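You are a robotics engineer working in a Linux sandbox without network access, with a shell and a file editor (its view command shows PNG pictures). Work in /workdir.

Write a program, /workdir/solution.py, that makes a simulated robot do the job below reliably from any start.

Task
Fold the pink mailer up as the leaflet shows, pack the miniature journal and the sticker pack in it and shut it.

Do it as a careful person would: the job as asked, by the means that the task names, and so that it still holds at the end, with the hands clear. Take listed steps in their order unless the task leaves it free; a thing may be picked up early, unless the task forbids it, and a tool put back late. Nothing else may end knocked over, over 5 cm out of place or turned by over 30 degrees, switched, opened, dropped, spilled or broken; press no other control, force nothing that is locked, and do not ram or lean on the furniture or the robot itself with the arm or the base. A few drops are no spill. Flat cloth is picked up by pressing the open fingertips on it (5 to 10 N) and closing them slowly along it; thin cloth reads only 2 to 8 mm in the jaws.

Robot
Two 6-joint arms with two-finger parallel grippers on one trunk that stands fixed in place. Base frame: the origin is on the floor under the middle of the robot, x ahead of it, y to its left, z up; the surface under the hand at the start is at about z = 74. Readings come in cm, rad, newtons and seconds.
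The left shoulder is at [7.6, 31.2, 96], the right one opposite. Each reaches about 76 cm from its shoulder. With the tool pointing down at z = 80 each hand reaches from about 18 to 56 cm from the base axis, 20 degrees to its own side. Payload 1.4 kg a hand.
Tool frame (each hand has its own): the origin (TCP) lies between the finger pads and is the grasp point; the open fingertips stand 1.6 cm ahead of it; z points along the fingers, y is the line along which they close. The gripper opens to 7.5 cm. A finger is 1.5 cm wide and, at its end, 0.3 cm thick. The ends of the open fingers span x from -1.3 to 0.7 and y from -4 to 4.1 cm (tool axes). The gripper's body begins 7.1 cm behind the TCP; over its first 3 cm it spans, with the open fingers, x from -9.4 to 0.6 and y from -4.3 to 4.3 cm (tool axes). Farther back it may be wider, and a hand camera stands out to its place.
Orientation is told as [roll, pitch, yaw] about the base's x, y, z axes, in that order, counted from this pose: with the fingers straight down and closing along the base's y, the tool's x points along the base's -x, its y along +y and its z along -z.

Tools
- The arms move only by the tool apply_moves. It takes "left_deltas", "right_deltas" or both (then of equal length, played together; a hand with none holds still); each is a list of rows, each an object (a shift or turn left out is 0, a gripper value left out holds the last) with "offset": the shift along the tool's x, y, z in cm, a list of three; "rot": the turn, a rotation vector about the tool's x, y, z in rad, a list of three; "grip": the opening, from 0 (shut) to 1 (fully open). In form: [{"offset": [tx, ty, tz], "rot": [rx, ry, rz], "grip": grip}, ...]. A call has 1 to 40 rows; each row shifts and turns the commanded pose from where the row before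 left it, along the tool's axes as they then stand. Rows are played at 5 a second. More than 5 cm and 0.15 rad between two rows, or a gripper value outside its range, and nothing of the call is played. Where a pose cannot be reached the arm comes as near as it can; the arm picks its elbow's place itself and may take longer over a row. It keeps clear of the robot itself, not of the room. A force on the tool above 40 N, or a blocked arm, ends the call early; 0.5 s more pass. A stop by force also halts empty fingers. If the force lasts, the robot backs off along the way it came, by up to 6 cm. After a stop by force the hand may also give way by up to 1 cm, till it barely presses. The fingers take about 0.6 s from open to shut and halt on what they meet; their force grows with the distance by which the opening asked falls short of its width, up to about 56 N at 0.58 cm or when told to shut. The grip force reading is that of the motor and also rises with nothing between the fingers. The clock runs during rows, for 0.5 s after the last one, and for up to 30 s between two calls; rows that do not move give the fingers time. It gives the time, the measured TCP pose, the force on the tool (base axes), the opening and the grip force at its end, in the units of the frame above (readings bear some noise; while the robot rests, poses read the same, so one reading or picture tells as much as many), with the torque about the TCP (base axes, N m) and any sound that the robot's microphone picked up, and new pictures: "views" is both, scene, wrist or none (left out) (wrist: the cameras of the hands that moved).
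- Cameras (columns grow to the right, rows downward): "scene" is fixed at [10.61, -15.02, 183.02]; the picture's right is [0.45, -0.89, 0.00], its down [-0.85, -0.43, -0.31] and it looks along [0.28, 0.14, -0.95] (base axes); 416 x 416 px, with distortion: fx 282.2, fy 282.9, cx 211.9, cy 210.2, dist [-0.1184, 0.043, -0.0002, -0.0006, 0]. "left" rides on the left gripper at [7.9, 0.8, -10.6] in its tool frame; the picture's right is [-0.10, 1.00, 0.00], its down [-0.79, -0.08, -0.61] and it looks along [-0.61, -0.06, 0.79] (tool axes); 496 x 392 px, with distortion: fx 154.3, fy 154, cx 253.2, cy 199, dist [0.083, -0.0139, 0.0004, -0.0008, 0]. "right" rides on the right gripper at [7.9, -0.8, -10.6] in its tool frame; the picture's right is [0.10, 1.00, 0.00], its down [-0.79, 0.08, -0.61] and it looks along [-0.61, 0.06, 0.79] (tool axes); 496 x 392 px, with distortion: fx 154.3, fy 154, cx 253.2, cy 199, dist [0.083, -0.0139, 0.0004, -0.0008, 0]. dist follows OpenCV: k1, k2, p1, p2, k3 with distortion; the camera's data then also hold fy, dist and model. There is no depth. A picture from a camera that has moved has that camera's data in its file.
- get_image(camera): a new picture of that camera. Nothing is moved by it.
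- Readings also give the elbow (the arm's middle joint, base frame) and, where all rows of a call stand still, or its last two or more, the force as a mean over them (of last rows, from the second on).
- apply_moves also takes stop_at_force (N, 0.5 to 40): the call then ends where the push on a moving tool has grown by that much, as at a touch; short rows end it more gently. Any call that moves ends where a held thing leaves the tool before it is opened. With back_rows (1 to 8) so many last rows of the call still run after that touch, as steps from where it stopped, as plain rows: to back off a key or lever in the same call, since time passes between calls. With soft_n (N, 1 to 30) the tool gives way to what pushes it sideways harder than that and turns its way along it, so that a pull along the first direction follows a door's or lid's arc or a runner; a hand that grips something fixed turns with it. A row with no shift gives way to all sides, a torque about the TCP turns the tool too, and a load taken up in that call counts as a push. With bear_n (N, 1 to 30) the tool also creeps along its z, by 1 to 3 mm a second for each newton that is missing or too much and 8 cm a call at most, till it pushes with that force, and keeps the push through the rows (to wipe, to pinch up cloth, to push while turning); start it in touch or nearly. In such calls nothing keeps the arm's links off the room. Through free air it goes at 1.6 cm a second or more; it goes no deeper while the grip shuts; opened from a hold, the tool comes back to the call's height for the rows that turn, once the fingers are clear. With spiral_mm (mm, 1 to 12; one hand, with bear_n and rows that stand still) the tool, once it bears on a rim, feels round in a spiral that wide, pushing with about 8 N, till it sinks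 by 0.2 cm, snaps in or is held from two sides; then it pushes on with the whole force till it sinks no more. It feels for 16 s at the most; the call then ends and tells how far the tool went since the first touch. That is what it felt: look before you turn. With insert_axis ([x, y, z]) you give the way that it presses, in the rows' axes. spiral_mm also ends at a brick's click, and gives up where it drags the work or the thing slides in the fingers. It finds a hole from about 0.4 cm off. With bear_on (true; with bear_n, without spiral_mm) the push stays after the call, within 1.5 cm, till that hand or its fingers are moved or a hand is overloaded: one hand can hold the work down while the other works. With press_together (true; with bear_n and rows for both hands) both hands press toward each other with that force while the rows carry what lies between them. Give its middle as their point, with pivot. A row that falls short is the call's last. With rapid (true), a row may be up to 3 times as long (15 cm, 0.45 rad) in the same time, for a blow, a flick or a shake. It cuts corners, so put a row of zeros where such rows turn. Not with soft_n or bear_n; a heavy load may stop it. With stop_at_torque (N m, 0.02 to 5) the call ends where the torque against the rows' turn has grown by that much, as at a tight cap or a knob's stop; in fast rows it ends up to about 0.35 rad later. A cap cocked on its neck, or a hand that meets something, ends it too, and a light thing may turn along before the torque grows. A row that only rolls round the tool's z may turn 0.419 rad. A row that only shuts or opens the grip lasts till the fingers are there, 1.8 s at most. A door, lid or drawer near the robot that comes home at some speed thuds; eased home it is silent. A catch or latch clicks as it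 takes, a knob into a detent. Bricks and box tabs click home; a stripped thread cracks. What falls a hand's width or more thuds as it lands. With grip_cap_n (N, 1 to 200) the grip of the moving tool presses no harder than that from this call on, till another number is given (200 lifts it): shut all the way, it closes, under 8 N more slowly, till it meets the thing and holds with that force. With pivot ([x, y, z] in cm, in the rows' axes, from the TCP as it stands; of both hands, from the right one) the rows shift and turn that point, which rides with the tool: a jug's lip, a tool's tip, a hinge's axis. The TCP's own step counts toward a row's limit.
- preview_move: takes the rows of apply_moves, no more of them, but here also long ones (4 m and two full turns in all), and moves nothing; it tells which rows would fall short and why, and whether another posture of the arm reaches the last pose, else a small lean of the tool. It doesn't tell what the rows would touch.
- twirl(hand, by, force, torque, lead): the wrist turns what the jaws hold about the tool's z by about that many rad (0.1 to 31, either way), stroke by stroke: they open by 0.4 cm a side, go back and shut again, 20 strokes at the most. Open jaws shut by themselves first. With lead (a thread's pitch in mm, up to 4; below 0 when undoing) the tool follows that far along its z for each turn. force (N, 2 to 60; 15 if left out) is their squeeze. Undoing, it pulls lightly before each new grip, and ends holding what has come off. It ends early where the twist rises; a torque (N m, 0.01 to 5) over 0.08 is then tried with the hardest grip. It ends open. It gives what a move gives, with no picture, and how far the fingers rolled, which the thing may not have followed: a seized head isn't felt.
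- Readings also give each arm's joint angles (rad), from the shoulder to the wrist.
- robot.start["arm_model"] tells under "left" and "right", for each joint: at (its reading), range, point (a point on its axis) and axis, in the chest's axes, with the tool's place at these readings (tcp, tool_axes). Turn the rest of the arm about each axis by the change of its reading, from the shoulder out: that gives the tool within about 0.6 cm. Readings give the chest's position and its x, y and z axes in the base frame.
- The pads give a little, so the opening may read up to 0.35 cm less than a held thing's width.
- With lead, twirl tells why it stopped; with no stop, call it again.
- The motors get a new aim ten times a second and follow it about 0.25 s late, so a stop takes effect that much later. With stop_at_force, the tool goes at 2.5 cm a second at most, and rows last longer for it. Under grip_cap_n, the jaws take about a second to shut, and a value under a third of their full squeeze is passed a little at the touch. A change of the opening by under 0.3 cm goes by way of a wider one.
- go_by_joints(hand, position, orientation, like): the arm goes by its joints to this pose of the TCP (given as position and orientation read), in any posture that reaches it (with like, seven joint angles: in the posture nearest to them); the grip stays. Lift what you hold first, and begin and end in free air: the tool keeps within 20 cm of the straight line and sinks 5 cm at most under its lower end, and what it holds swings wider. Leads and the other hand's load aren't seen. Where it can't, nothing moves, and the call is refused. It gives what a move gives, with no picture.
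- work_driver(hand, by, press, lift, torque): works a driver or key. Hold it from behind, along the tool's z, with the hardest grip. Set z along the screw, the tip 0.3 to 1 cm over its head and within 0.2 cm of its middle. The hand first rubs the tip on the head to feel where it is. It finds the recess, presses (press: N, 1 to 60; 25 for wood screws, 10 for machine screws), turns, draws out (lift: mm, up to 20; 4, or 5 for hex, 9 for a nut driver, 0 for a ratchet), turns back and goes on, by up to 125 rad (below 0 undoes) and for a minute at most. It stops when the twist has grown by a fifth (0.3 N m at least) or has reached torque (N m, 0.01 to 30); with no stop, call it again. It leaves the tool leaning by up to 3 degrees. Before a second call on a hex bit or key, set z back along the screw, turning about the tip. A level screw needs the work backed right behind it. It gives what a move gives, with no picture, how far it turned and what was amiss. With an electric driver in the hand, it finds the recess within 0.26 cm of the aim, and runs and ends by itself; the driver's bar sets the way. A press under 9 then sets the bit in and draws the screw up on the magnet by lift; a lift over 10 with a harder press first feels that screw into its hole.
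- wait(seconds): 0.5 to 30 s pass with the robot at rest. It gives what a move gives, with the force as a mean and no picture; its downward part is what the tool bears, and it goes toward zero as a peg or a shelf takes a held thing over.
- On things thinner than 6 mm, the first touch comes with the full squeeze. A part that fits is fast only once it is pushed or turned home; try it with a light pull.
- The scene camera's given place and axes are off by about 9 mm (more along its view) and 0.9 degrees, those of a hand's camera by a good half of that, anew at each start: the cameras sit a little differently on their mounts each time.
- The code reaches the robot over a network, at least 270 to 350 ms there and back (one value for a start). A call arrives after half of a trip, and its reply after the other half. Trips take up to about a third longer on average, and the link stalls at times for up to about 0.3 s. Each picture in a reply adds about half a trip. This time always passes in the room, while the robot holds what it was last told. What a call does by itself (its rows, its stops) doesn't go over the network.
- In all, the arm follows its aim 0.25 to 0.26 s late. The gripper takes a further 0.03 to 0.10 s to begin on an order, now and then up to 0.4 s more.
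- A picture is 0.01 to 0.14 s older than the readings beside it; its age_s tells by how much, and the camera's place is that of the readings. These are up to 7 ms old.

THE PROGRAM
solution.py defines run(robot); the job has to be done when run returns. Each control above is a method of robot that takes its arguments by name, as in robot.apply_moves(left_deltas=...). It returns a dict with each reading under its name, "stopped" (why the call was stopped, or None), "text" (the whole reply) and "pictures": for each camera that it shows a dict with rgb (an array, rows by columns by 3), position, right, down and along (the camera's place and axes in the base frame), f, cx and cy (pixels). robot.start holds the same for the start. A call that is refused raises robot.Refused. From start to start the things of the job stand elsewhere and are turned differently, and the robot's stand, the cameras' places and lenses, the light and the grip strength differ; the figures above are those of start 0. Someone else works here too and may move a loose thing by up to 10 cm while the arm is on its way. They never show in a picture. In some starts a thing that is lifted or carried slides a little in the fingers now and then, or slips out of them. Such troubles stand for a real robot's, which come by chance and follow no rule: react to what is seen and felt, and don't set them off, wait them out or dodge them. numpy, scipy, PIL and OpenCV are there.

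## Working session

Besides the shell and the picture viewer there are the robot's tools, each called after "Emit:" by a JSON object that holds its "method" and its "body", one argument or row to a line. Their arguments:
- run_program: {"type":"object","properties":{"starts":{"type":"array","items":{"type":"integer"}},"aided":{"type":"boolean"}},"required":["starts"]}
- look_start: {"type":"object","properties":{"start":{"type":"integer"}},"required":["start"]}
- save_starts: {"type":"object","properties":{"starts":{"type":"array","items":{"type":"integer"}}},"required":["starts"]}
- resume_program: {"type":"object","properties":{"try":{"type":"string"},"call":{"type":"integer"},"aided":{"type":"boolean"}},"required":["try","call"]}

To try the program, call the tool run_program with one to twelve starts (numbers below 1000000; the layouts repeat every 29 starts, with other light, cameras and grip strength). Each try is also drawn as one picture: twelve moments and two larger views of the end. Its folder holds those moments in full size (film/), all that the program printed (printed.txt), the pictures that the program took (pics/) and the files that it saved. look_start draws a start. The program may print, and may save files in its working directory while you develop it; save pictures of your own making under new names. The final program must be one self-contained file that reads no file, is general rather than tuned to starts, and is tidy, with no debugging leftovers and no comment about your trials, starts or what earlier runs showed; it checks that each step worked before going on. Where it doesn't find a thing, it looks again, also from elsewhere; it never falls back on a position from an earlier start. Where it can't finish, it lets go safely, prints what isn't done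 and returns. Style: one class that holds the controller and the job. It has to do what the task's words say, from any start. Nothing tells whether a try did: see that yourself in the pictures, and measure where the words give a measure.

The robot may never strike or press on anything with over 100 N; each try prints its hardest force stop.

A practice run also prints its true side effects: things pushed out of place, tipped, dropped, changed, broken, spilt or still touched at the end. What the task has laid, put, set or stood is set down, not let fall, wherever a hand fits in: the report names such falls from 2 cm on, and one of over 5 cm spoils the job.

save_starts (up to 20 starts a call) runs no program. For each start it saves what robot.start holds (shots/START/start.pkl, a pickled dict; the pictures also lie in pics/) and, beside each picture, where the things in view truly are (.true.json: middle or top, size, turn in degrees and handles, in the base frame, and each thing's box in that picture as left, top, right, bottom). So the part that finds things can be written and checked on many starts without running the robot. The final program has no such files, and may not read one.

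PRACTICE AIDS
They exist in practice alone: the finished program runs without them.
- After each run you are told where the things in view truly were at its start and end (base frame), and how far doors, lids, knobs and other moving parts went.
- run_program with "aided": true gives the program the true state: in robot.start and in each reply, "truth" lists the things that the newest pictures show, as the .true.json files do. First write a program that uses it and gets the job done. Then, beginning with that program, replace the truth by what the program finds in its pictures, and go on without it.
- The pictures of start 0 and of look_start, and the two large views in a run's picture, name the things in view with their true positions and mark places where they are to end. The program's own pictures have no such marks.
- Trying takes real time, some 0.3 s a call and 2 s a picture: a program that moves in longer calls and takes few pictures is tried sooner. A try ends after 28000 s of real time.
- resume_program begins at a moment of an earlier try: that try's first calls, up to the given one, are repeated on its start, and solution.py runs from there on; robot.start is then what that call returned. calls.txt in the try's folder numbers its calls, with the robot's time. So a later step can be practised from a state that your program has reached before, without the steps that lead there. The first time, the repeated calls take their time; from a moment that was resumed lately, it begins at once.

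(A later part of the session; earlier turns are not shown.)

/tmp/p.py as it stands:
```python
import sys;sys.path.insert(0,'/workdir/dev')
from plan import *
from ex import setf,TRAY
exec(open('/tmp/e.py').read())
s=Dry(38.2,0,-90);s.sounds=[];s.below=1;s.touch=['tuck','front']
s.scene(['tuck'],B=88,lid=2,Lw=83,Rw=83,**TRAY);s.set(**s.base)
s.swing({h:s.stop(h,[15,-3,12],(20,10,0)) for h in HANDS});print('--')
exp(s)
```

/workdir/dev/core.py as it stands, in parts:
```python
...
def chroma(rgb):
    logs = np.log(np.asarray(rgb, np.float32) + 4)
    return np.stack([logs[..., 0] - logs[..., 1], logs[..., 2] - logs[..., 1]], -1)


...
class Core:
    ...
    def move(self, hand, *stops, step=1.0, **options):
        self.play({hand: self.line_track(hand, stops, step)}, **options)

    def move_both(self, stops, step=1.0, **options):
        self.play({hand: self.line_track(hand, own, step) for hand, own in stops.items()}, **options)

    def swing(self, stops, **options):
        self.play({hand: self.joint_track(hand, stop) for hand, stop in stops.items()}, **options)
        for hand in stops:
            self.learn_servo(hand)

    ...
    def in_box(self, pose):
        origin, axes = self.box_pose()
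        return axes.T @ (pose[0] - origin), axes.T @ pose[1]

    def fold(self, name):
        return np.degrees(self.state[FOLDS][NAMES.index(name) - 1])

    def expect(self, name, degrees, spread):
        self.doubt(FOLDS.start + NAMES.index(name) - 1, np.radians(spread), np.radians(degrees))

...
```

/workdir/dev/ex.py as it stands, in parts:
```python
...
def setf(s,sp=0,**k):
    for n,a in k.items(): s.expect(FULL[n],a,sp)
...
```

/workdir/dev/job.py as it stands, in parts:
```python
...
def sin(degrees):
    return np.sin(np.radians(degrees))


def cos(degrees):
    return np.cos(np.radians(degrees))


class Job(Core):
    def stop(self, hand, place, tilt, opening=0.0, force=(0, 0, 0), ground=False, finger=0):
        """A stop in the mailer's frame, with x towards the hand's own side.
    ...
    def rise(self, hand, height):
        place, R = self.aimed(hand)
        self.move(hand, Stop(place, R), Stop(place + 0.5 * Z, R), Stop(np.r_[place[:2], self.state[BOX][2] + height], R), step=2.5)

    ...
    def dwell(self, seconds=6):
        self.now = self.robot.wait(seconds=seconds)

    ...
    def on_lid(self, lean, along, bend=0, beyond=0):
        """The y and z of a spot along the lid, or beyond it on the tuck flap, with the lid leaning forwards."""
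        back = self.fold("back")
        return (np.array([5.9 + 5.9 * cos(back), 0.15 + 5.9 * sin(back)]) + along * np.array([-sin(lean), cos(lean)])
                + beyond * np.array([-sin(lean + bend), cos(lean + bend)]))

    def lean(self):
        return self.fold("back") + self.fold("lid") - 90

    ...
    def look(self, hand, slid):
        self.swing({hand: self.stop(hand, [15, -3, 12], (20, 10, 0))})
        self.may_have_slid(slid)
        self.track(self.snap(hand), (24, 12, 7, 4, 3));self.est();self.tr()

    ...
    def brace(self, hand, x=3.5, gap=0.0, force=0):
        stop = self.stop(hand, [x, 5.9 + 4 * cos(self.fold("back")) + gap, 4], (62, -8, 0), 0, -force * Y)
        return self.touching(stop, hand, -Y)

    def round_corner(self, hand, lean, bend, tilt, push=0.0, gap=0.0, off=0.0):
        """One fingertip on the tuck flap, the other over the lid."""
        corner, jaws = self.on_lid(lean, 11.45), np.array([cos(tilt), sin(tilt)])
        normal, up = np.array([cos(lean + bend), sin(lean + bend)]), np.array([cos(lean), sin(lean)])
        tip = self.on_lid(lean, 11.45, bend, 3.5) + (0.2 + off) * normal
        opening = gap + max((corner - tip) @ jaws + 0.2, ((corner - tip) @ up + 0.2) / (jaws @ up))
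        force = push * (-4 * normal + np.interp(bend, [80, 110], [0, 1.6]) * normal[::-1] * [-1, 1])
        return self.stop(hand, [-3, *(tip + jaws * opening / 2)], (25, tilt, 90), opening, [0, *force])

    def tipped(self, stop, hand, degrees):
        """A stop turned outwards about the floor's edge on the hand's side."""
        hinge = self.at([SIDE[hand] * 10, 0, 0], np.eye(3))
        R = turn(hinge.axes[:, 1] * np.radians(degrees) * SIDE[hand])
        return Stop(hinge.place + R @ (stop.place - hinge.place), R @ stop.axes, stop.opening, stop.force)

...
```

Emit:
{"method": "resume_program", "body": {
  "try": "073_start1",
  "call": 346,
  "aided": true
}}

```text
start 1: the program ran to its end; ended at 997 s after 54 calls; force stops 0; side effects: mailer back is still touched; mailer lid is still touched; mailer flap is still touched; picture: runs/075_start1/film.png
truly, at the start (base frame, cm): pink mailer middle [37.6, -0.7, 74.1], turned -84.0 degrees; miniature journal middle [31.5, 42.5, 74.9], turned 28.0 degrees; pink mailer inside top [38.0, -0.7, 74.3], turned -84.0 degrees; sticker pack middle [26.7, -28.2, 74.8], turned 44.0 degrees; pink mailer right front ear middle [30.2, -13.7, 74.1], turned to -0.0 degrees (shut 90.0, open 0.0); pink mailer left inner wall middle [35.6, 18.5, 74.1], turned to 0.0 degrees (shut 90.0, open 0.0); pink mailer left wall top middle [35.9, 15.3, 74.1], turned to 0.0 degrees (shut 90.0, open 0.0); pink mailer left outer wall middle [36.2, 12.0, 74.1], turned to -0.0 degrees (shut 90.0, open 0.0); pink mailer right outer wall middle [38.9, -13.4, 74.1], turned to -0.0 degrees (shut 90.0, open 0.0); pink mailer right wall top middle [39.2, -16.7, 74.1], turned to 0.0 degrees (shut 90.0, open 0.0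); pink mailer right inner wall middle [39.6, -19.9, 74.1], turned to 0.0 degrees (shut 90.0, open 0.0); pink mailer left front ear middle [27.6, 10.4, 74.1], turned to -0.0 degrees (shut 90.0, open 0.0); pink mailer left back ear middle [45.0, 12.2, 74.1], turned to 0.0 degrees (shut 90.0, open 0.0); pink mailer front wall middle [28.8, -1.6, 74.1], turned to 0.0 degrees (shut 90.0, open 0.0); pink mailer right back ear middle [47.5, -11.8, 74.1], turned to 0.0 degrees (shut 90.0, open 0.0); pink mailer left lid wing middle [54.0, 11.9, 74.1], turned to 0.0 degrees (shut 90.0, open 0.0)
truly, at the end (base frame, cm): pink mailer middle [37.8, 0.6, 74.1], turned -88.0 degrees; miniature journal middle [31.5, 42.5, 74.9], turned 28.0 degrees; sticker pack middle [26.7, -28.2, 74.8], turned 44.0 degrees; pink mailer tuck flap middle [33.6, 0.4, 82.0], turned to 122.4 degrees (shut 90.0, open 0.0); pink mailer back wall middle [43.7, 0.8, 77.1], turned to 89.8 degrees (shut 90.0, open 0.0); pink mailer lid middle [38.4, 0.6, 82.3], turned to 66.6 degrees (shut 90.0, open 0.0); pink mailer front wall middle [31.9, 0.4, 77.1], turned to 90.1 degrees (shut 90.0, open 0.0); pink mailer left lid wing middle [37.2, 9.1, 80.4], turned to 94.5 degrees (shut 90.0, open 0.0); pink mailer left inner wall middle [37.5, 9.7, 77.2], turned to 95.2 degrees (shut 90.0, open 0.0); pink mailer left wall top middle [37.5, 10.1, 80.1], turned to 84.0 degrees (shut 90.0, open 0.0); pink mailer left outer wall middle [37.5, 10.4, 77.1], turned to 89.6 degrees (shut 90.0, open 0.0); pink mailer right wall top middle [38.1, -8.9, 80.1], turned to 87.8 degrees (shut 90.0, open 0.0); leaflet middle [75.9, -27.4, 87.3], turned -94.0 degrees
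truly, parts that move: pink mailer right front ear turns from 90 (shut) to 0 (open) degrees: -0 at the start, -0 to -0 on the way, -0 at the end; pink mailer left inner wall turns from 90 (shut) to 0 (open) degrees: 0 at the start, 0 to 95.2 on the way, 95.2 at the end; pink mailer left wall top turns from 90 (shut) to 0 (open) degrees: 0 at the start, 0 to 84.2 on the way, 84 at the end; pink mailer left outer wall turns from 90 (shut) to 0 (open) degrees: -0 at the start, -0 to 89.6 on the way, 89.6 at the end; pink mailer right outer wall turns from 90 (shut) to 0 (open) degrees: -0 at the start, -0 to 89.5 on the way, 89.5 at the end; pink mailer right wall top turns from 90 (shut) to 0 (open) degrees: 0 at the start, 0 to 88 on the way, 87.8 at the end; pink mailer right inner wall turns from 90 (shut) to 0 (open) degrees: 0 at the start, 0 to 91.5 on the way, 91.5 at the end; pink mailer left front ear turns from 90 (shut) to 0 (open) degrees: -0 at the start, -0 to -0 on the way, -0 at the end
```

```bash
cd /workdir; dev/L 'track\|\[3[456][0-9]\]  [lr] at' | tail -34; dev/V 4 0.48 '0'
```

```text
[375] EST [38.3   0.53] -87.9 B=86 lid=5 tuck=59 Lw=95 Rw=107
[375]  TRUE ([38.0, 0.5, 74.1], -88.0, 0) tuck=59 Lw=95 Rw=94
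[375] CK wings t 954.0 real 78
[381]  l at [-3.47  7.29  4.19] err [0.03 0.32 0.19] felt [-1.3  0.1  0.7] w 0.0 43.9
[381]  TRUE ([37.6, 0.5, 74.1], -87.0, 0) B=84 tuck=59 Lw=95 Rw=94
[381] CK braced t 965.4 real 83
[385] (-5, 59, 20, 0, 1) r at [-2.82  7.32 20.55] err [0.18 0.44 0.15] felt [-0.3 -0.5 -0.1] w 4.46 0.1
[385]  l at [-3.39  7.21  4.1 ] err [0.11 0.24 0.1 ] felt [-1.6  0.3  0.8] w 0.0 43.3
[385]  TRUE ([37.6, 0.5, 74.1], -87.0, 0) B=84 tuck=59 Lw=95 Rw=94
[386] (-4, 75, 20, 0.8, 0.5) r at [-2.84  5.98 19.51] err [ 0.16 -0.14 -0.01] felt [-0.5 -0.5 -3.5] w 4.45 0.1
[386]  l at [-3.39  7.21  4.1 ] err [0.11 0.24 0.1 ] felt [-1.6  0.3  0.8] w 0.0 43.2
[386]  TRUE ([37.6, 0.5, 74.1], -87.0, 0) B=84 lid=7 tuck=73 Lw=95 Rw=94
[387] (5, 90, 20, 1, 0.3) r at [-2.73  3.91 18.51] err [0.27 0.26 0.46] felt [-0.9  0.  -5.4] w 4.1 0.0
[387]  l at [-3.49  6.7   3.97] err [ 0.01 -0.06 -0.03] felt [-0.8  0.8  0.6] w 0.0 43.6
[387]  TRUE ([37.6, 0.5, 74.1], -87.0, 0) B=87 lid=12 tuck=89 Lw=95 Rw=94
[388] (25, 97, 25, 1) r at [-2.73  0.08 16.63] err [0.27 0.52 1.1 ] felt [-2.   2.5 -7.5] w 3.71 0.1
[388]  l at [-3.53  6.24  3.91] err [-0.03 -0.24 -0.09] felt [-1.  -0.5  0.6] w 0.0 43.1
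[388]  TRUE ([37.6, 0.5, 74.1], -87.0, 0) B=90 lid=28 tuck=97 Lw=95 Rw=94
[389] (45, 105, 32, 1) r at [-2.57 -3.36 12.08] err [ 0.42 -0.72 -0.13] felt [-2.   6.2 -5.8] w 3.72 1.3
[389]  l at [-3.53  6.24  3.91] err [-0.03 -0.24 -0.09] felt [-1.  -1.6  0.6] w 0.0 43.6
[389]  TRUE ([37.6, 0.5, 74.1], -87.0, 0) B=90 lid=58 tuck=99 Lw=95 Rw=94
[389] CK lean45 t 987.0 real 96
[391] 45 TRUE ([37.7, 0.5, 74.1], -88.0, 0) B=90 lid=58 tuck=98 Lw=95 Rw=94
[392] (56, 111, 38, 1) r at [-2.83 -3.48  9.67] err [ 0.17 -0.27 -0.57] felt [ 0.4  3.1 -0.7] w 3.72 1.4
[392]  l at [-3.5   6.44  4.02] err [ 0.   -0.04  0.03] felt [-1.3 -2.1  0.7] w 0.0 43.2
[394] 56 TRUE ([37.8, 0.6, 74.1], -88.0, 0) B=90 lid=62 tuck=113 Lw=94 Rw=94
[395] (64, 111, 42, 1) r at [-2.78 -3.47  8.71] err [ 0.22  0.11 -0.17] felt [ 0.2  2.7 -0.3] w 3.72 0.2
[395]  l at [-3.51  6.38  3.99] err [-0.01 -0.1  -0.01] felt [-1.3 -2.   0.7] w 0.0 43.7
[397] 64 TRUE ([37.8, 0.6, 74.2], -88.0, 0) B=90 lid=68 tuck=117 Lw=94 Rw=94
[398] (71, 108, 45, 1) r at [-2.88 -3.12  8.27] err [0.12 0.76 0.58] felt [-0.8  2.9 -2.4] w 4.02 2.1
[398]  l at [-3.52  6.37  3.99] err [-0.02 -0.11 -0.01] felt [-1.2 -2.   0.7] w 0.0 43.4
[400] 71 TRUE ([37.8, 0.6, 74.1], -88.0, 0) B=90 lid=67 tuck=122 Lw=94 Rw=94
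[400] CK lean71 t 995.8 real 110
[400] END t 995.8 real 110
```

View /workdir/view/a.png

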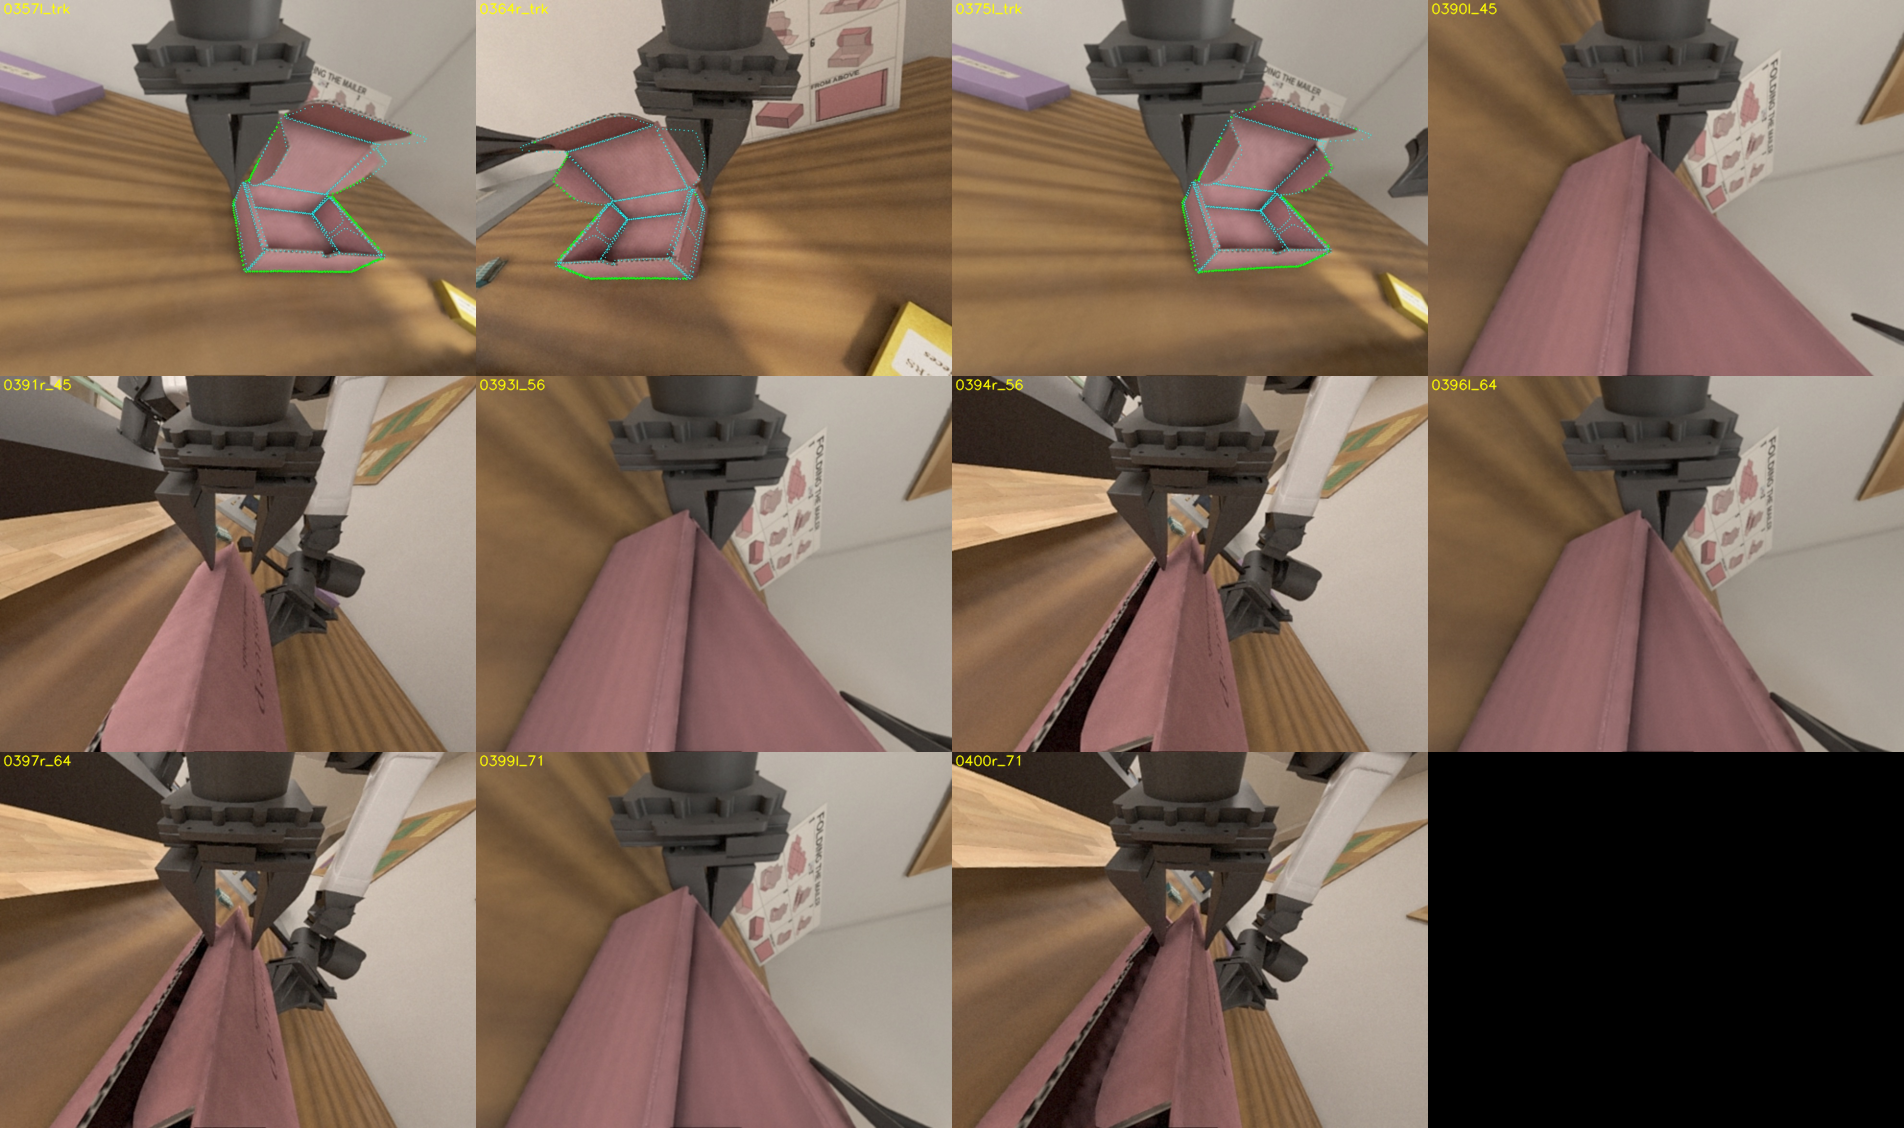

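```bash
cd /workdir; python3 - <<'E'
s=open('dev/job.py').read()
s=s.replace("np.interp(bend, [80, 110], [0, 1.6])","np.interp(bend, [80, 110], [0, 1.0])")
s=s.replace("    def tipped(",'''    def over_lid(self, hand, lean, tilt, force):
        y, z = self.on_lid(lean, 9.3, -90, 0.4)
        return self.stop(hand, [-3, y, z], (25, tilt, 90), 3.7, [0, -force * cos(lean), -force * sin(lean)], finger=-1)

    def shut_lid(self):
        h = "right"
        self.move("left", self.stop("left", [21, 4, 9], (50, 0, 0)), self.brace("left", 17, 2.5), self.brace("left", gap=1.5), step=2)
        self.move("left", self.brace("left", gap=0.3), step=0.4)
        start = self.lean(), self.fold("tuck"), 20, 0
        above = self.round_corner(h, *start, 1.5, 0.8)
        self.swing({h: self.stop(h, [17, 1, 22], (25, 25, 60), 5)})
        self.move(h, above._replace(place=above.place + 3 * Z), step=2)
        self.move(h, above, self.round_corner(h, *start, 1))
        for back, *pose in ((84, -4, 75, 20, 0.8, 0.5), (87, 5, 90, 20, 1, 0.3), (90, 22, 102, 25, 1), (90, 38, 112, 30, 1), (90, 52, 113, 36, 1), (90, 64, 110, 42, 1)):
            self.expect("back", back, 2)
            self.move_both({h: [self.round_corner(h, *pose)], "left": [self.brace("left", force=np.interp(pose[0], [0, 45], [0, 2.5]))]}, step=0.5);self.st(h,pose);self.tr()
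        for pose in ((68, 25, 2), (73, 0, 2), (82, -3, 3), (90, -3, 7)):
            self.move(h, self.over_lid(h, *pose), step=0.5);self.st(h,pose);self.tr()
        self.move("left", self.brace("left"), self.brace("left", gap=1.5), self.brace("left", 17, 2.5), self.stop("left", [21, 4, 9], (50, 0, 0)), step=1.5)
        self.dwell();self.see('pressed')
        self.rise(h, 14);self.tr()

    def tipped(''')
open('dev/job.py','w').write(s)
E
cat > /tmp/e.py <<'E'
def exp(s):
    setf(s,2,B=84,lid=1,tuck=59)
    s.shut_lid();s.ck('shut');setf(s,3,B=90,lid=88,tuck=90,Lw=90,Rw=90);s.look('right',1);s.dwell(20);s.look('left',1)
E
cat >> /tmp/p.py <<'E'
print(s.in_box(s.round_corner('right',64,110,42))[0],s.in_box(s.over_lid('right',64,42,0))[0])
E
python3 /tmp/p.py;dev/X 075_start1 wings < /tmp/e.py
```

```text
--
<module>:8/exp:3/shut_lid:319 l back:tip 0.4 @[-3.5  7.   4. ]
<module>:8/exp:3/shut_lid:327 l back:tip 0.4 @[-3.5  7.   4. ]
<module>:8/exp:3/shut_lid:327 r lid:tip 1.0 @[-3.   3.6 18. ]
<module>:8/exp:3/shut_lid:327 l back:tip 0.2 @[-3.5  6.8  4. ]
<module>:8/exp:3/shut_lid:327 r lid:tip 0.9 @[-3.   3.3 17.8]
<module>:8/exp:3/shut_lid:327 l back:tip 0.0 @[-3.5  6.5  4. ]
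<module>:8/exp:3/shut_lid:327 l back:tip 0.0 @[-3.5  6.5  4. ]
<module>:8/exp:3/shut_lid:327 l back:tip 0.0 @[-3.5  6.5  4. ]
<module>:8/exp:3/shut_lid:327 l back:tip 0.0 @[-3.5  6.5  4. ]
<module>:8/exp:3/shut_lid:329 r right wing:cam 0.1 @[-3.  -1.2  7.6]
<module>:8/exp:3/shut_lid:329 r right wing:cam -0.2 @[-3.  -1.3  6.4]
<module>:8/exp:3/shut_lid:330 l back:fing 0.2 @[-3.5  6.7  4. ]
<module>:8/exp:3/shut_lid:332/rise:41 r right wing:cam -0.2 @[-3.  -1.3  6.4]
<module>:8/exp:3/look:276 r right wing:tip 0.6 @[ 8.9 -1.3 13. ]
[-3.   -3.32  8.89] [-3.   -0.7  11.72]
```

```bash
cd /workdir; sed -i 's/-force \* sin(lean)\], finger=-1)/-force * sin(lean)], finger=1)/' dev/job.py; python3 /tmp/p.py | tail -1
```

```text
[-3.   -3.32  8.89] [-3.   -3.45  9.24]
```

Emit:
{"method": "resume_program", "body": {
  "try": "075_start1",
  "call": 375,
  "aided": true
}}

```text
start 1: the program ran to its end; ended at 1037 s after 27 calls; force stops 0; side effects: none; picture: runs/076_start1/film.png
truly, at the start (base frame, cm): pink mailer middle [37.6, -0.7, 74.1], turned -84.0 degrees; miniature journal middle [31.5, 42.5, 74.9], turned 28.0 degrees; pink mailer inside top [38.0, -0.7, 74.3], turned -84.0 degrees; sticker pack middle [26.7, -28.2, 74.8], turned 44.0 degrees; pink mailer right front ear middle [30.2, -13.7, 74.1], turned to -0.0 degrees (shut 90.0, open 0.0); pink mailer left inner wall middle [35.6, 18.5, 74.1], turned to 0.0 degrees (shut 90.0, open 0.0); pink mailer left wall top middle [35.9, 15.3, 74.1], turned to 0.0 degrees (shut 90.0, open 0.0); pink mailer left outer wall middle [36.2, 12.0, 74.1], turned to -0.0 degrees (shut 90.0, open 0.0); pink mailer right outer wall middle [38.9, -13.4, 74.1], turned to -0.0 degrees (shut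 90.0, open 0.0); pink mailer right wall top middle [39.2, -16.7, 74.1], turned to 0.0 degrees (shut 90.0, open 0.0); pink mailer right inner wall middle [39.6, -19.9, 74.1], turned to 0.0 degrees (shut 90.0, open 0.0); pink mailer left front ear middle [27.6, 10.4, 74.1], turned to -0.0 degrees (shut 90.0, open 0.0); pink mailer left back ear middle [45.0, 12.2, 74.1], turned to 0.0 degrees (shut 90.0, open 0.0); pink mailer front wall middle [28.8, -1.6, 74.1], turned to 0.0 degrees (shut 90.0, open 0.0); pink mailer right back ear middle [47.5, -11.8, 74.1], turned to 0.0 degrees (shut 90.0, open 0.0); pink mailer left lid wing middle [54.0, 11.9, 74.1], turned to 0.0 degrees (shut 90.0, open 0.0)
truly, at the end (base frame, cm): miniature journal middle [31.5, 42.5, 74.9], turned 28.0 degrees; sticker pack middle [26.7, -28.2, 74.8], turned 44.0 degrees; pink mailer right wall top middle [37.3, -9.2, 80.1], turned to 87.5 degrees (shut 90.0, open 0.0); pink mailer left wall top middle [36.4, 9.8, 80.1], turned to 83.7 degrees (shut 90.0, open 0.0); pink mailer right outer wall middle [37.3, -9.6, 77.1], turned to 89.5 degrees (shut 90.0, open 0.0); pink mailer right lid wing middle [37.2, -8.3, 77.6], turned to 93.7 degrees (shut 90.0, open 0.0); pink mailer right inner wall middle [37.2, -8.8, 77.2], turned to 91.8 degrees (shut 90.0, open 0.0); pink mailer left outer wall middle [36.3, 10.1, 77.1], turned to 89.6 degrees (shut 90.0, open 0.0); pink mailer left inner wall middle [36.4, 9.4, 77.2], turned to 95.5 degrees (shut 90.0, open 0.0); pink mailer left lid wing middle [36.4, 8.8, 77.7], turned to 94.5 degrees (shut 90.0, open 0.0); pink mailer lid middle [36.8, 0.3, 79.8], turned to 91.0 degrees (shut 90.0, open 0.0); pink mailer tuck flap middle [31.2, 0.0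, 77.0], turned to 88.6 degrees (shut 90.0, open 0.0); pink mailer front wall middle [30.9, 0.0, 77.1], turned to 89.0 degrees (shut 90.0, open 0.0); pink mailer back wall middle [42.6, 0.6, 77.1], turned to 91.3 degrees (shut 90.0, open 0.0); leaflet middle [75.9, -27.4, 87.3], turned -94.0 degrees
truly, parts that move: pink mailer right front ear turns from 90 (shut) to 0 (open) degrees: -0 at the start, -0 to -0 on the way, -0 at the end; pink mailer left inner wall turns from 90 (shut) to 0 (open) degrees: 0 at the start, 0 to 95.5 on the way, 95.5 at the end; pink mailer left wall top turns from 90 (shut) to 0 (open) degrees: 0 at the start, 0 to 84.1 on the way, 83.7 at the end; pink mailer left outer wall turns from 90 (shut) to 0 (open) degrees: -0 at the start, -0 to 89.6 on the way, 89.6 at the end; pink mailer right outer wall turns from 90 (shut) to 0 (open) degrees: -0 at the start, -0 to 89.5 on the way, 89.5 at the end; pink mailer right wall top turns from 90 (shut) to 0 (open) degrees: 0 at the start, 0 to 87.9 on the way, 87.5 at the end; pink mailer right inner wall turns from 90 (shut) to 0 (open) degrees: 0 at the start, 0 to 91.8 on the way, 91.8 at the end; pink mailer left front ear turns from 90 (shut) to 0 (open) degrees: -0 at the start, -0 to 89.5 on the way, 89.5 at the end
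```

```bash
cd /workdir; dev/L ; dev/V 2 0.7 '0'
```

```text
/workdir/runs/076_start1
[381] [-4, 75, 20, 0.8, 0.5] r at [-2.76  5.94 19.46] err [ 0.24 -0.18 -0.06] felt [-0.5 -0.6 -3.4] w 4.38 0.1
[381]  TRUE ([37.8, 0.5, 74.1], -88.0, 0) B=84 lid=8 tuck=74 Lw=94 Rw=94
[382] [5, 90, 20, 1, 0.3] r at [-2.71  4.04 18.51] err [0.28 0.39 0.46] felt [-1.2  0.4 -5.6] w 4.12 0.0
[382]  TRUE ([37.8, 0.5, 74.1], -88.0, 0) B=87 lid=12 tuck=88 Lw=94 Rw=94
[383] [22, 102, 25, 1] r at [-2.74  1.76 17.48] err [0.26 1.49 1.82] felt [-2.2  1.4 -7.8] w 3.71 0.1
[383]  TRUE ([37.8, 0.5, 74.1], -88.0, 0) B=89 lid=19 tuck=101 Lw=94 Rw=94
[384] [38, 112, 30, 1] r at [-2.82  0.44 15.7 ] err [0.17 1.97 2.67] felt [-3.2  3.3 -9.1] w 3.54 0.2
[384]  TRUE ([37.7, 0.5, 74.1], -88.0, 0) B=90 lid=20 tuck=119 Lw=94 Rw=94
[385] [52, 113, 36, 1] r at [-2.99  0.12 14.14] err [0.01 2.86 3.3 ] felt [-3.   1.6 -7.7] w 3.59 1.6
[385]  TRUE ([37.7, 0.5, 74.1], -88.0, 0) B=90 lid=27 tuck=138 Lw=94 Rw=94
[386] [64, 110, 42, 1] r at [-3.21 -1.7  10.94] err [-0.21  1.83  2.04] felt [-1.   1.4 -3.6] w 3.83 2.1
[386]  TRUE ([37.7, 0.5, 74.1], -88.0, 0) B=91 lid=43 tuck=136 Lw=94 Rw=94
[387] TEXT stopped in row 4 (right hand): the held thing left the tool; the commanded pose is now the measured one
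[388] (68, 25, 2) r at [-3.31 -3.44  9.81] err [-0.31  0.8   0.69] felt [ 0.2 -2.3 -2.5] w 3.73 3.4
[388]  TRUE ([37.4, 0.6, 74.1], -88.0, 0) B=91 lid=57 tuck=122 Li=96 Lw=94 Rw=94
[389] (73, 0, 2) r at [-3.18 -4.27  9.47] err [-0.18  0.45  0.31] felt [ 0.7 -1.7 -0.4] w 3.72 3.1
[389]  TRUE ([37.1, 0.5, 74.1], -88.0, 0) B=91 lid=68 tuck=104 Li=96 Lw=94 Rw=94
[390] TEXT stopped in row 1 (right hand): the held thing left the tool; the commanded pose is now the measured one
[391] (82, -3, 3) r at [-3.13 -4.93  7.76] err [-0.13  0.17 -0.08] felt [ 0.6 -0.9 -1.6] w 3.69 1.5
[391]  TRUE ([37.0, 0.5, 74.1], -88.0, 0) B=91 lid=81 tuck=98 Li=96 Lw=94 Rw=94
[392] (90, -3, 7) r at [-2.87 -5.04  6.41] err [ 0.13  0.2  -0.14] felt [-0.1 -0.4 -6.4] w 3.67 0.1
[392]  TRUE ([36.9, 0.4, 74.1], -88.0, 0) B=91 lid=91 tuck=89 Li=96 Lw=94 Rw=94
[396] pressed TRUE ([36.9, 0.4, 74.1], -88.0, 0) B=91 lid=91 tuck=89 Li=96 Lw=94 Rw=94
[397]  TRUE ([36.8, 0.3, 74.1], -87.0, 0) B=91 lid=91 tuck=89 Li=96 Lw=94 Rw=94
[397] CK shut t 1007.1 real 55
[399] track r 0.75 [37.14  1.09 74.04] [ -0.1   0.3 -87.3] slack [ 0.01 -0.    0.05]
[399] EST [37.14  1.09] -87.3 B=89 lid=88 tuck=90 Lw=90 Rw=90
[399]  TRUE ([36.8, 0.3, 74.1], -87.0, 0) B=91 lid=91 tuck=89 Li=96 Lw=94 Rw=94
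[402] track l 0.96 [37.07  0.35 74.08] [ -0.1   0.3 -87.1] slack [ 0.    0.   -0.04]
[402] EST [37.07  0.35] -87.1 B=91 lid=86 tuck=90 Lw=90 Rw=90
[402]  TRUE ([36.8, 0.3, 74.1], -87.0, 0) B=91 lid=91 tuck=89 Li=96 Lw=94 Rw=94
[402] END t 1036.6 real 72
```

View /workdir/view/a.png

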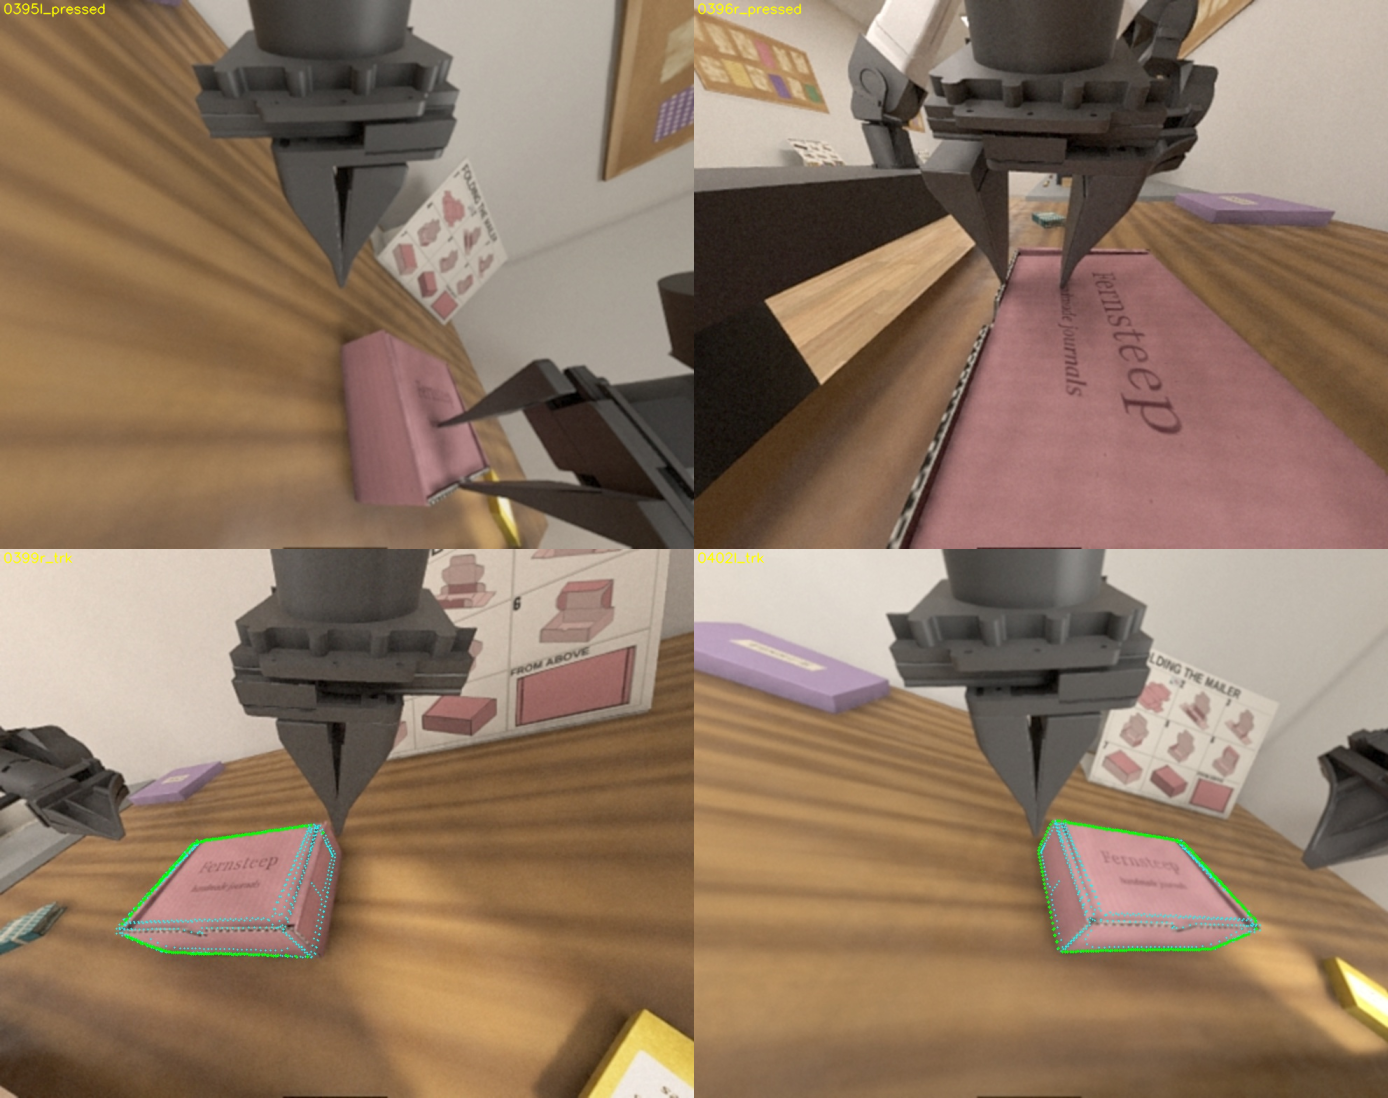

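```bash
cd /workdir; sed -i 's/np.interp(bend, \[80, 110\], \[0, 1.0\])/np.interp(bend, [80, 110], [0, 1.4])/' dev/job.py; python3 - <<'E'
import pickle,cv2,numpy as np
T=[]
for n in range(30):
    d=pickle.load(open(f'shots/{n}/start.pkl','rb'))
    im=d['pictures']['right' if n%2 else 'left']['rgb'][::-1,::-1,::-1];im=cv2.resize(im,(310,245),interpolation=cv2.INTER_AREA);cv2.putText(im,str(n),(5,20),0,.7,(0,255,0),2);T.append(im)
cv2.imwrite('view/a.png',np.vstack([np.hstack(T[i:i+6]) for i in range(0,30,6)]))
E
```

```text
(no output)
```

View /workdir/view/a.png

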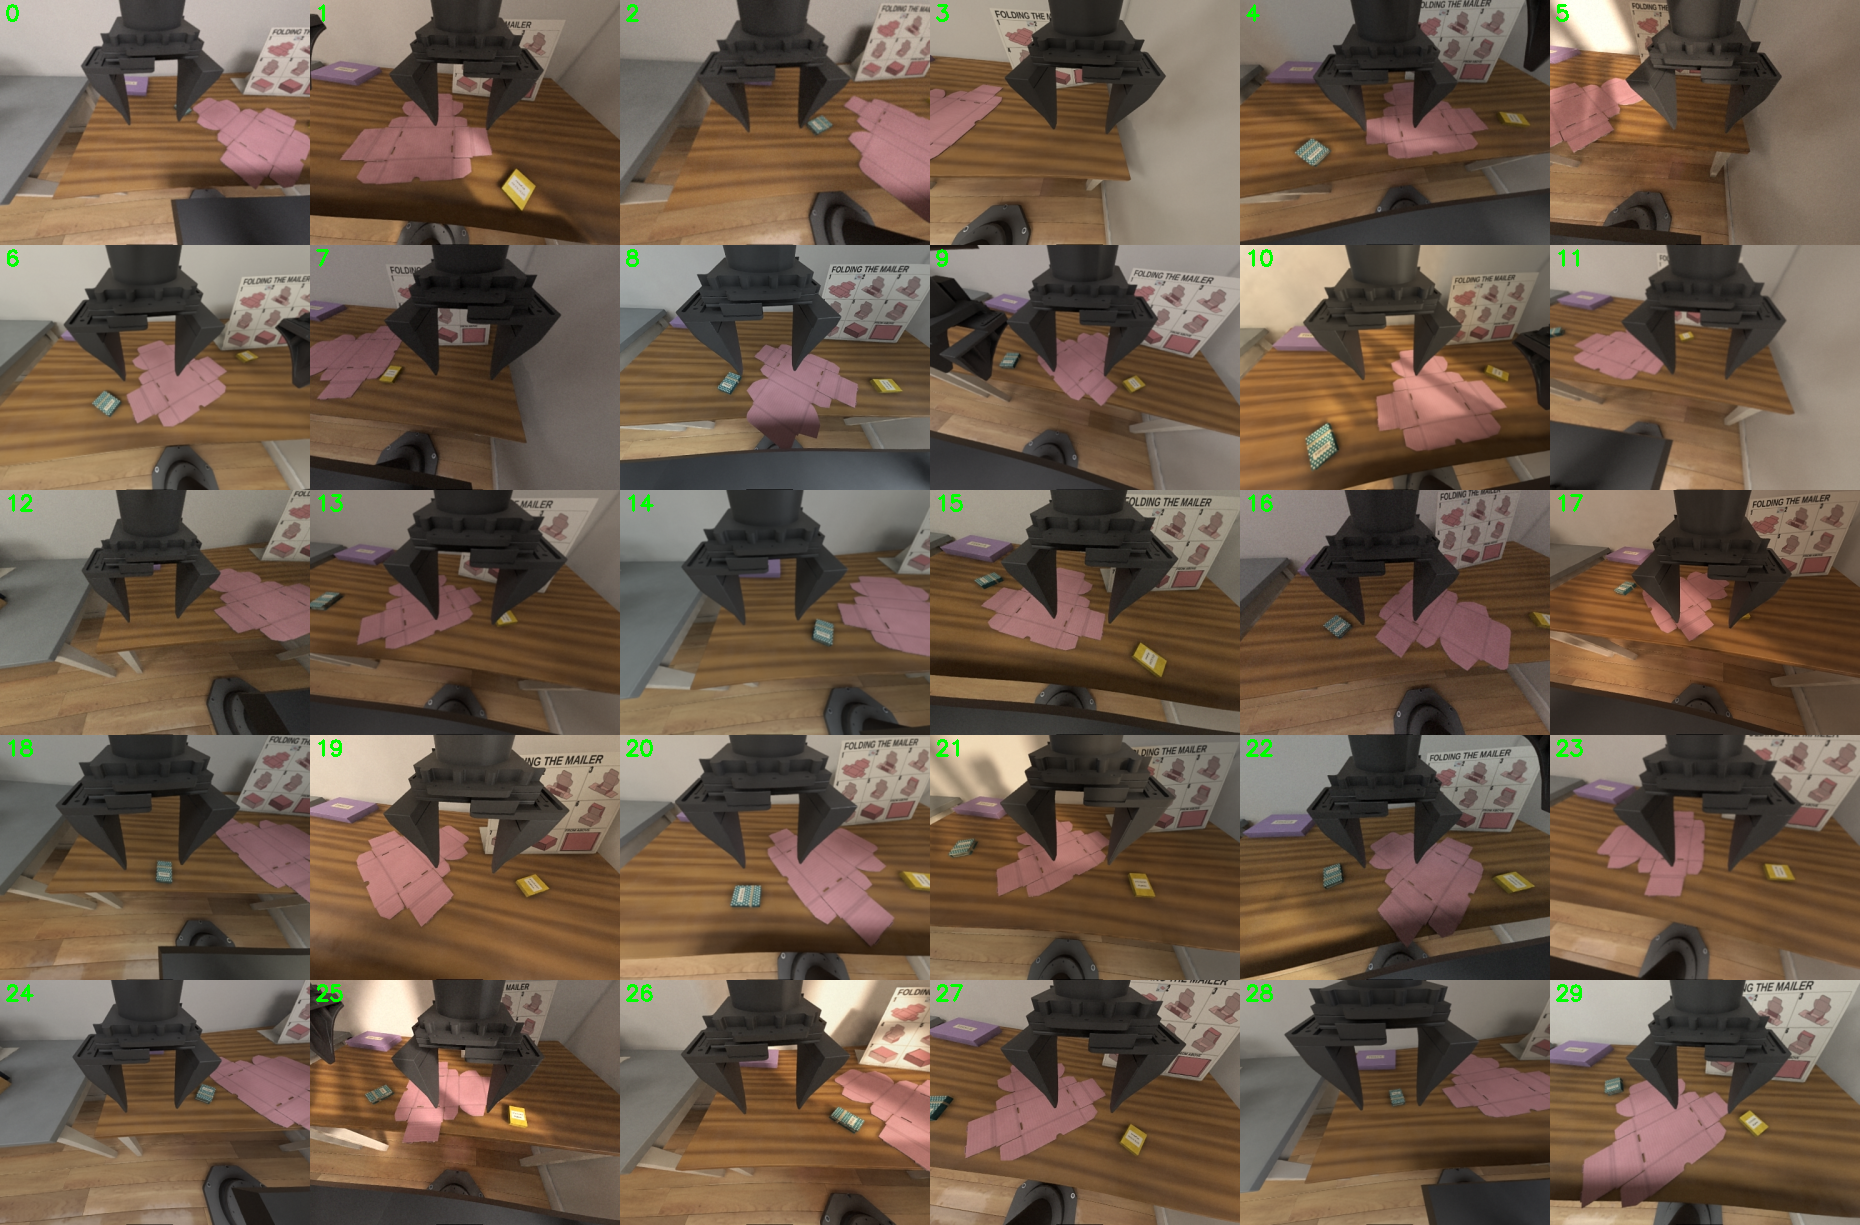

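```bash
cd /workdir; python3 - <<'E'
import pickle,cv2,numpy as np,sys
sys.path.insert(0,'dev');from core import chroma
T=[]
for n in (1,5,7,8,10,12,14,16,17,19,22,25,26,29,31,33,35,38):
  for h in ('left','right'):
    d=pickle.load(open(f'shots/{n}/start.pkl','rb'))
    rgb=cv2.GaussianBlur(d['pictures'][h]['rgb'],(0,0),1);c=chroma(rgb);w=(c[...,0]-c[...,1]).ravel();m=(c[...,0]+c[...,1]).ravel()
    im=np.zeros((200,300,3));x=np.clip(((w+.8)*110).astype(int),0,299);y=np.clip(((.8-m)*105).astype(int),0,199)
    cnt=np.zeros((200,300));np.add.at(cnt,(y,x),1);np.add.at(im,(y,x),rgb.reshape(-1,3)[:,::-1]/rgb.max(2).reshape(-1,1).clip(1))
    im=(im/np.maximum(cnt,1)[...,None]*np.clip(np.log1p(cnt)/4,0,1)[...,None]*255).astype(np.uint8)
    for v in (0,.2,.4): cv2.line(im,(0,int((.8-v)*105)),(299,int((.8-v)*105)),(0,90,0))
    cv2.line(im,(88,0),(88,199),(0,90,0));cv2.putText(im,f'{n}{h[0]}',(5,20),0,.6,(0,255,0),1);T.append(im)
cv2.imwrite('view/a.png',np.vstack([np.hstack(T[i:i+6]) for i in range(0,36,6)]))
E
```

```text
(no output)
```

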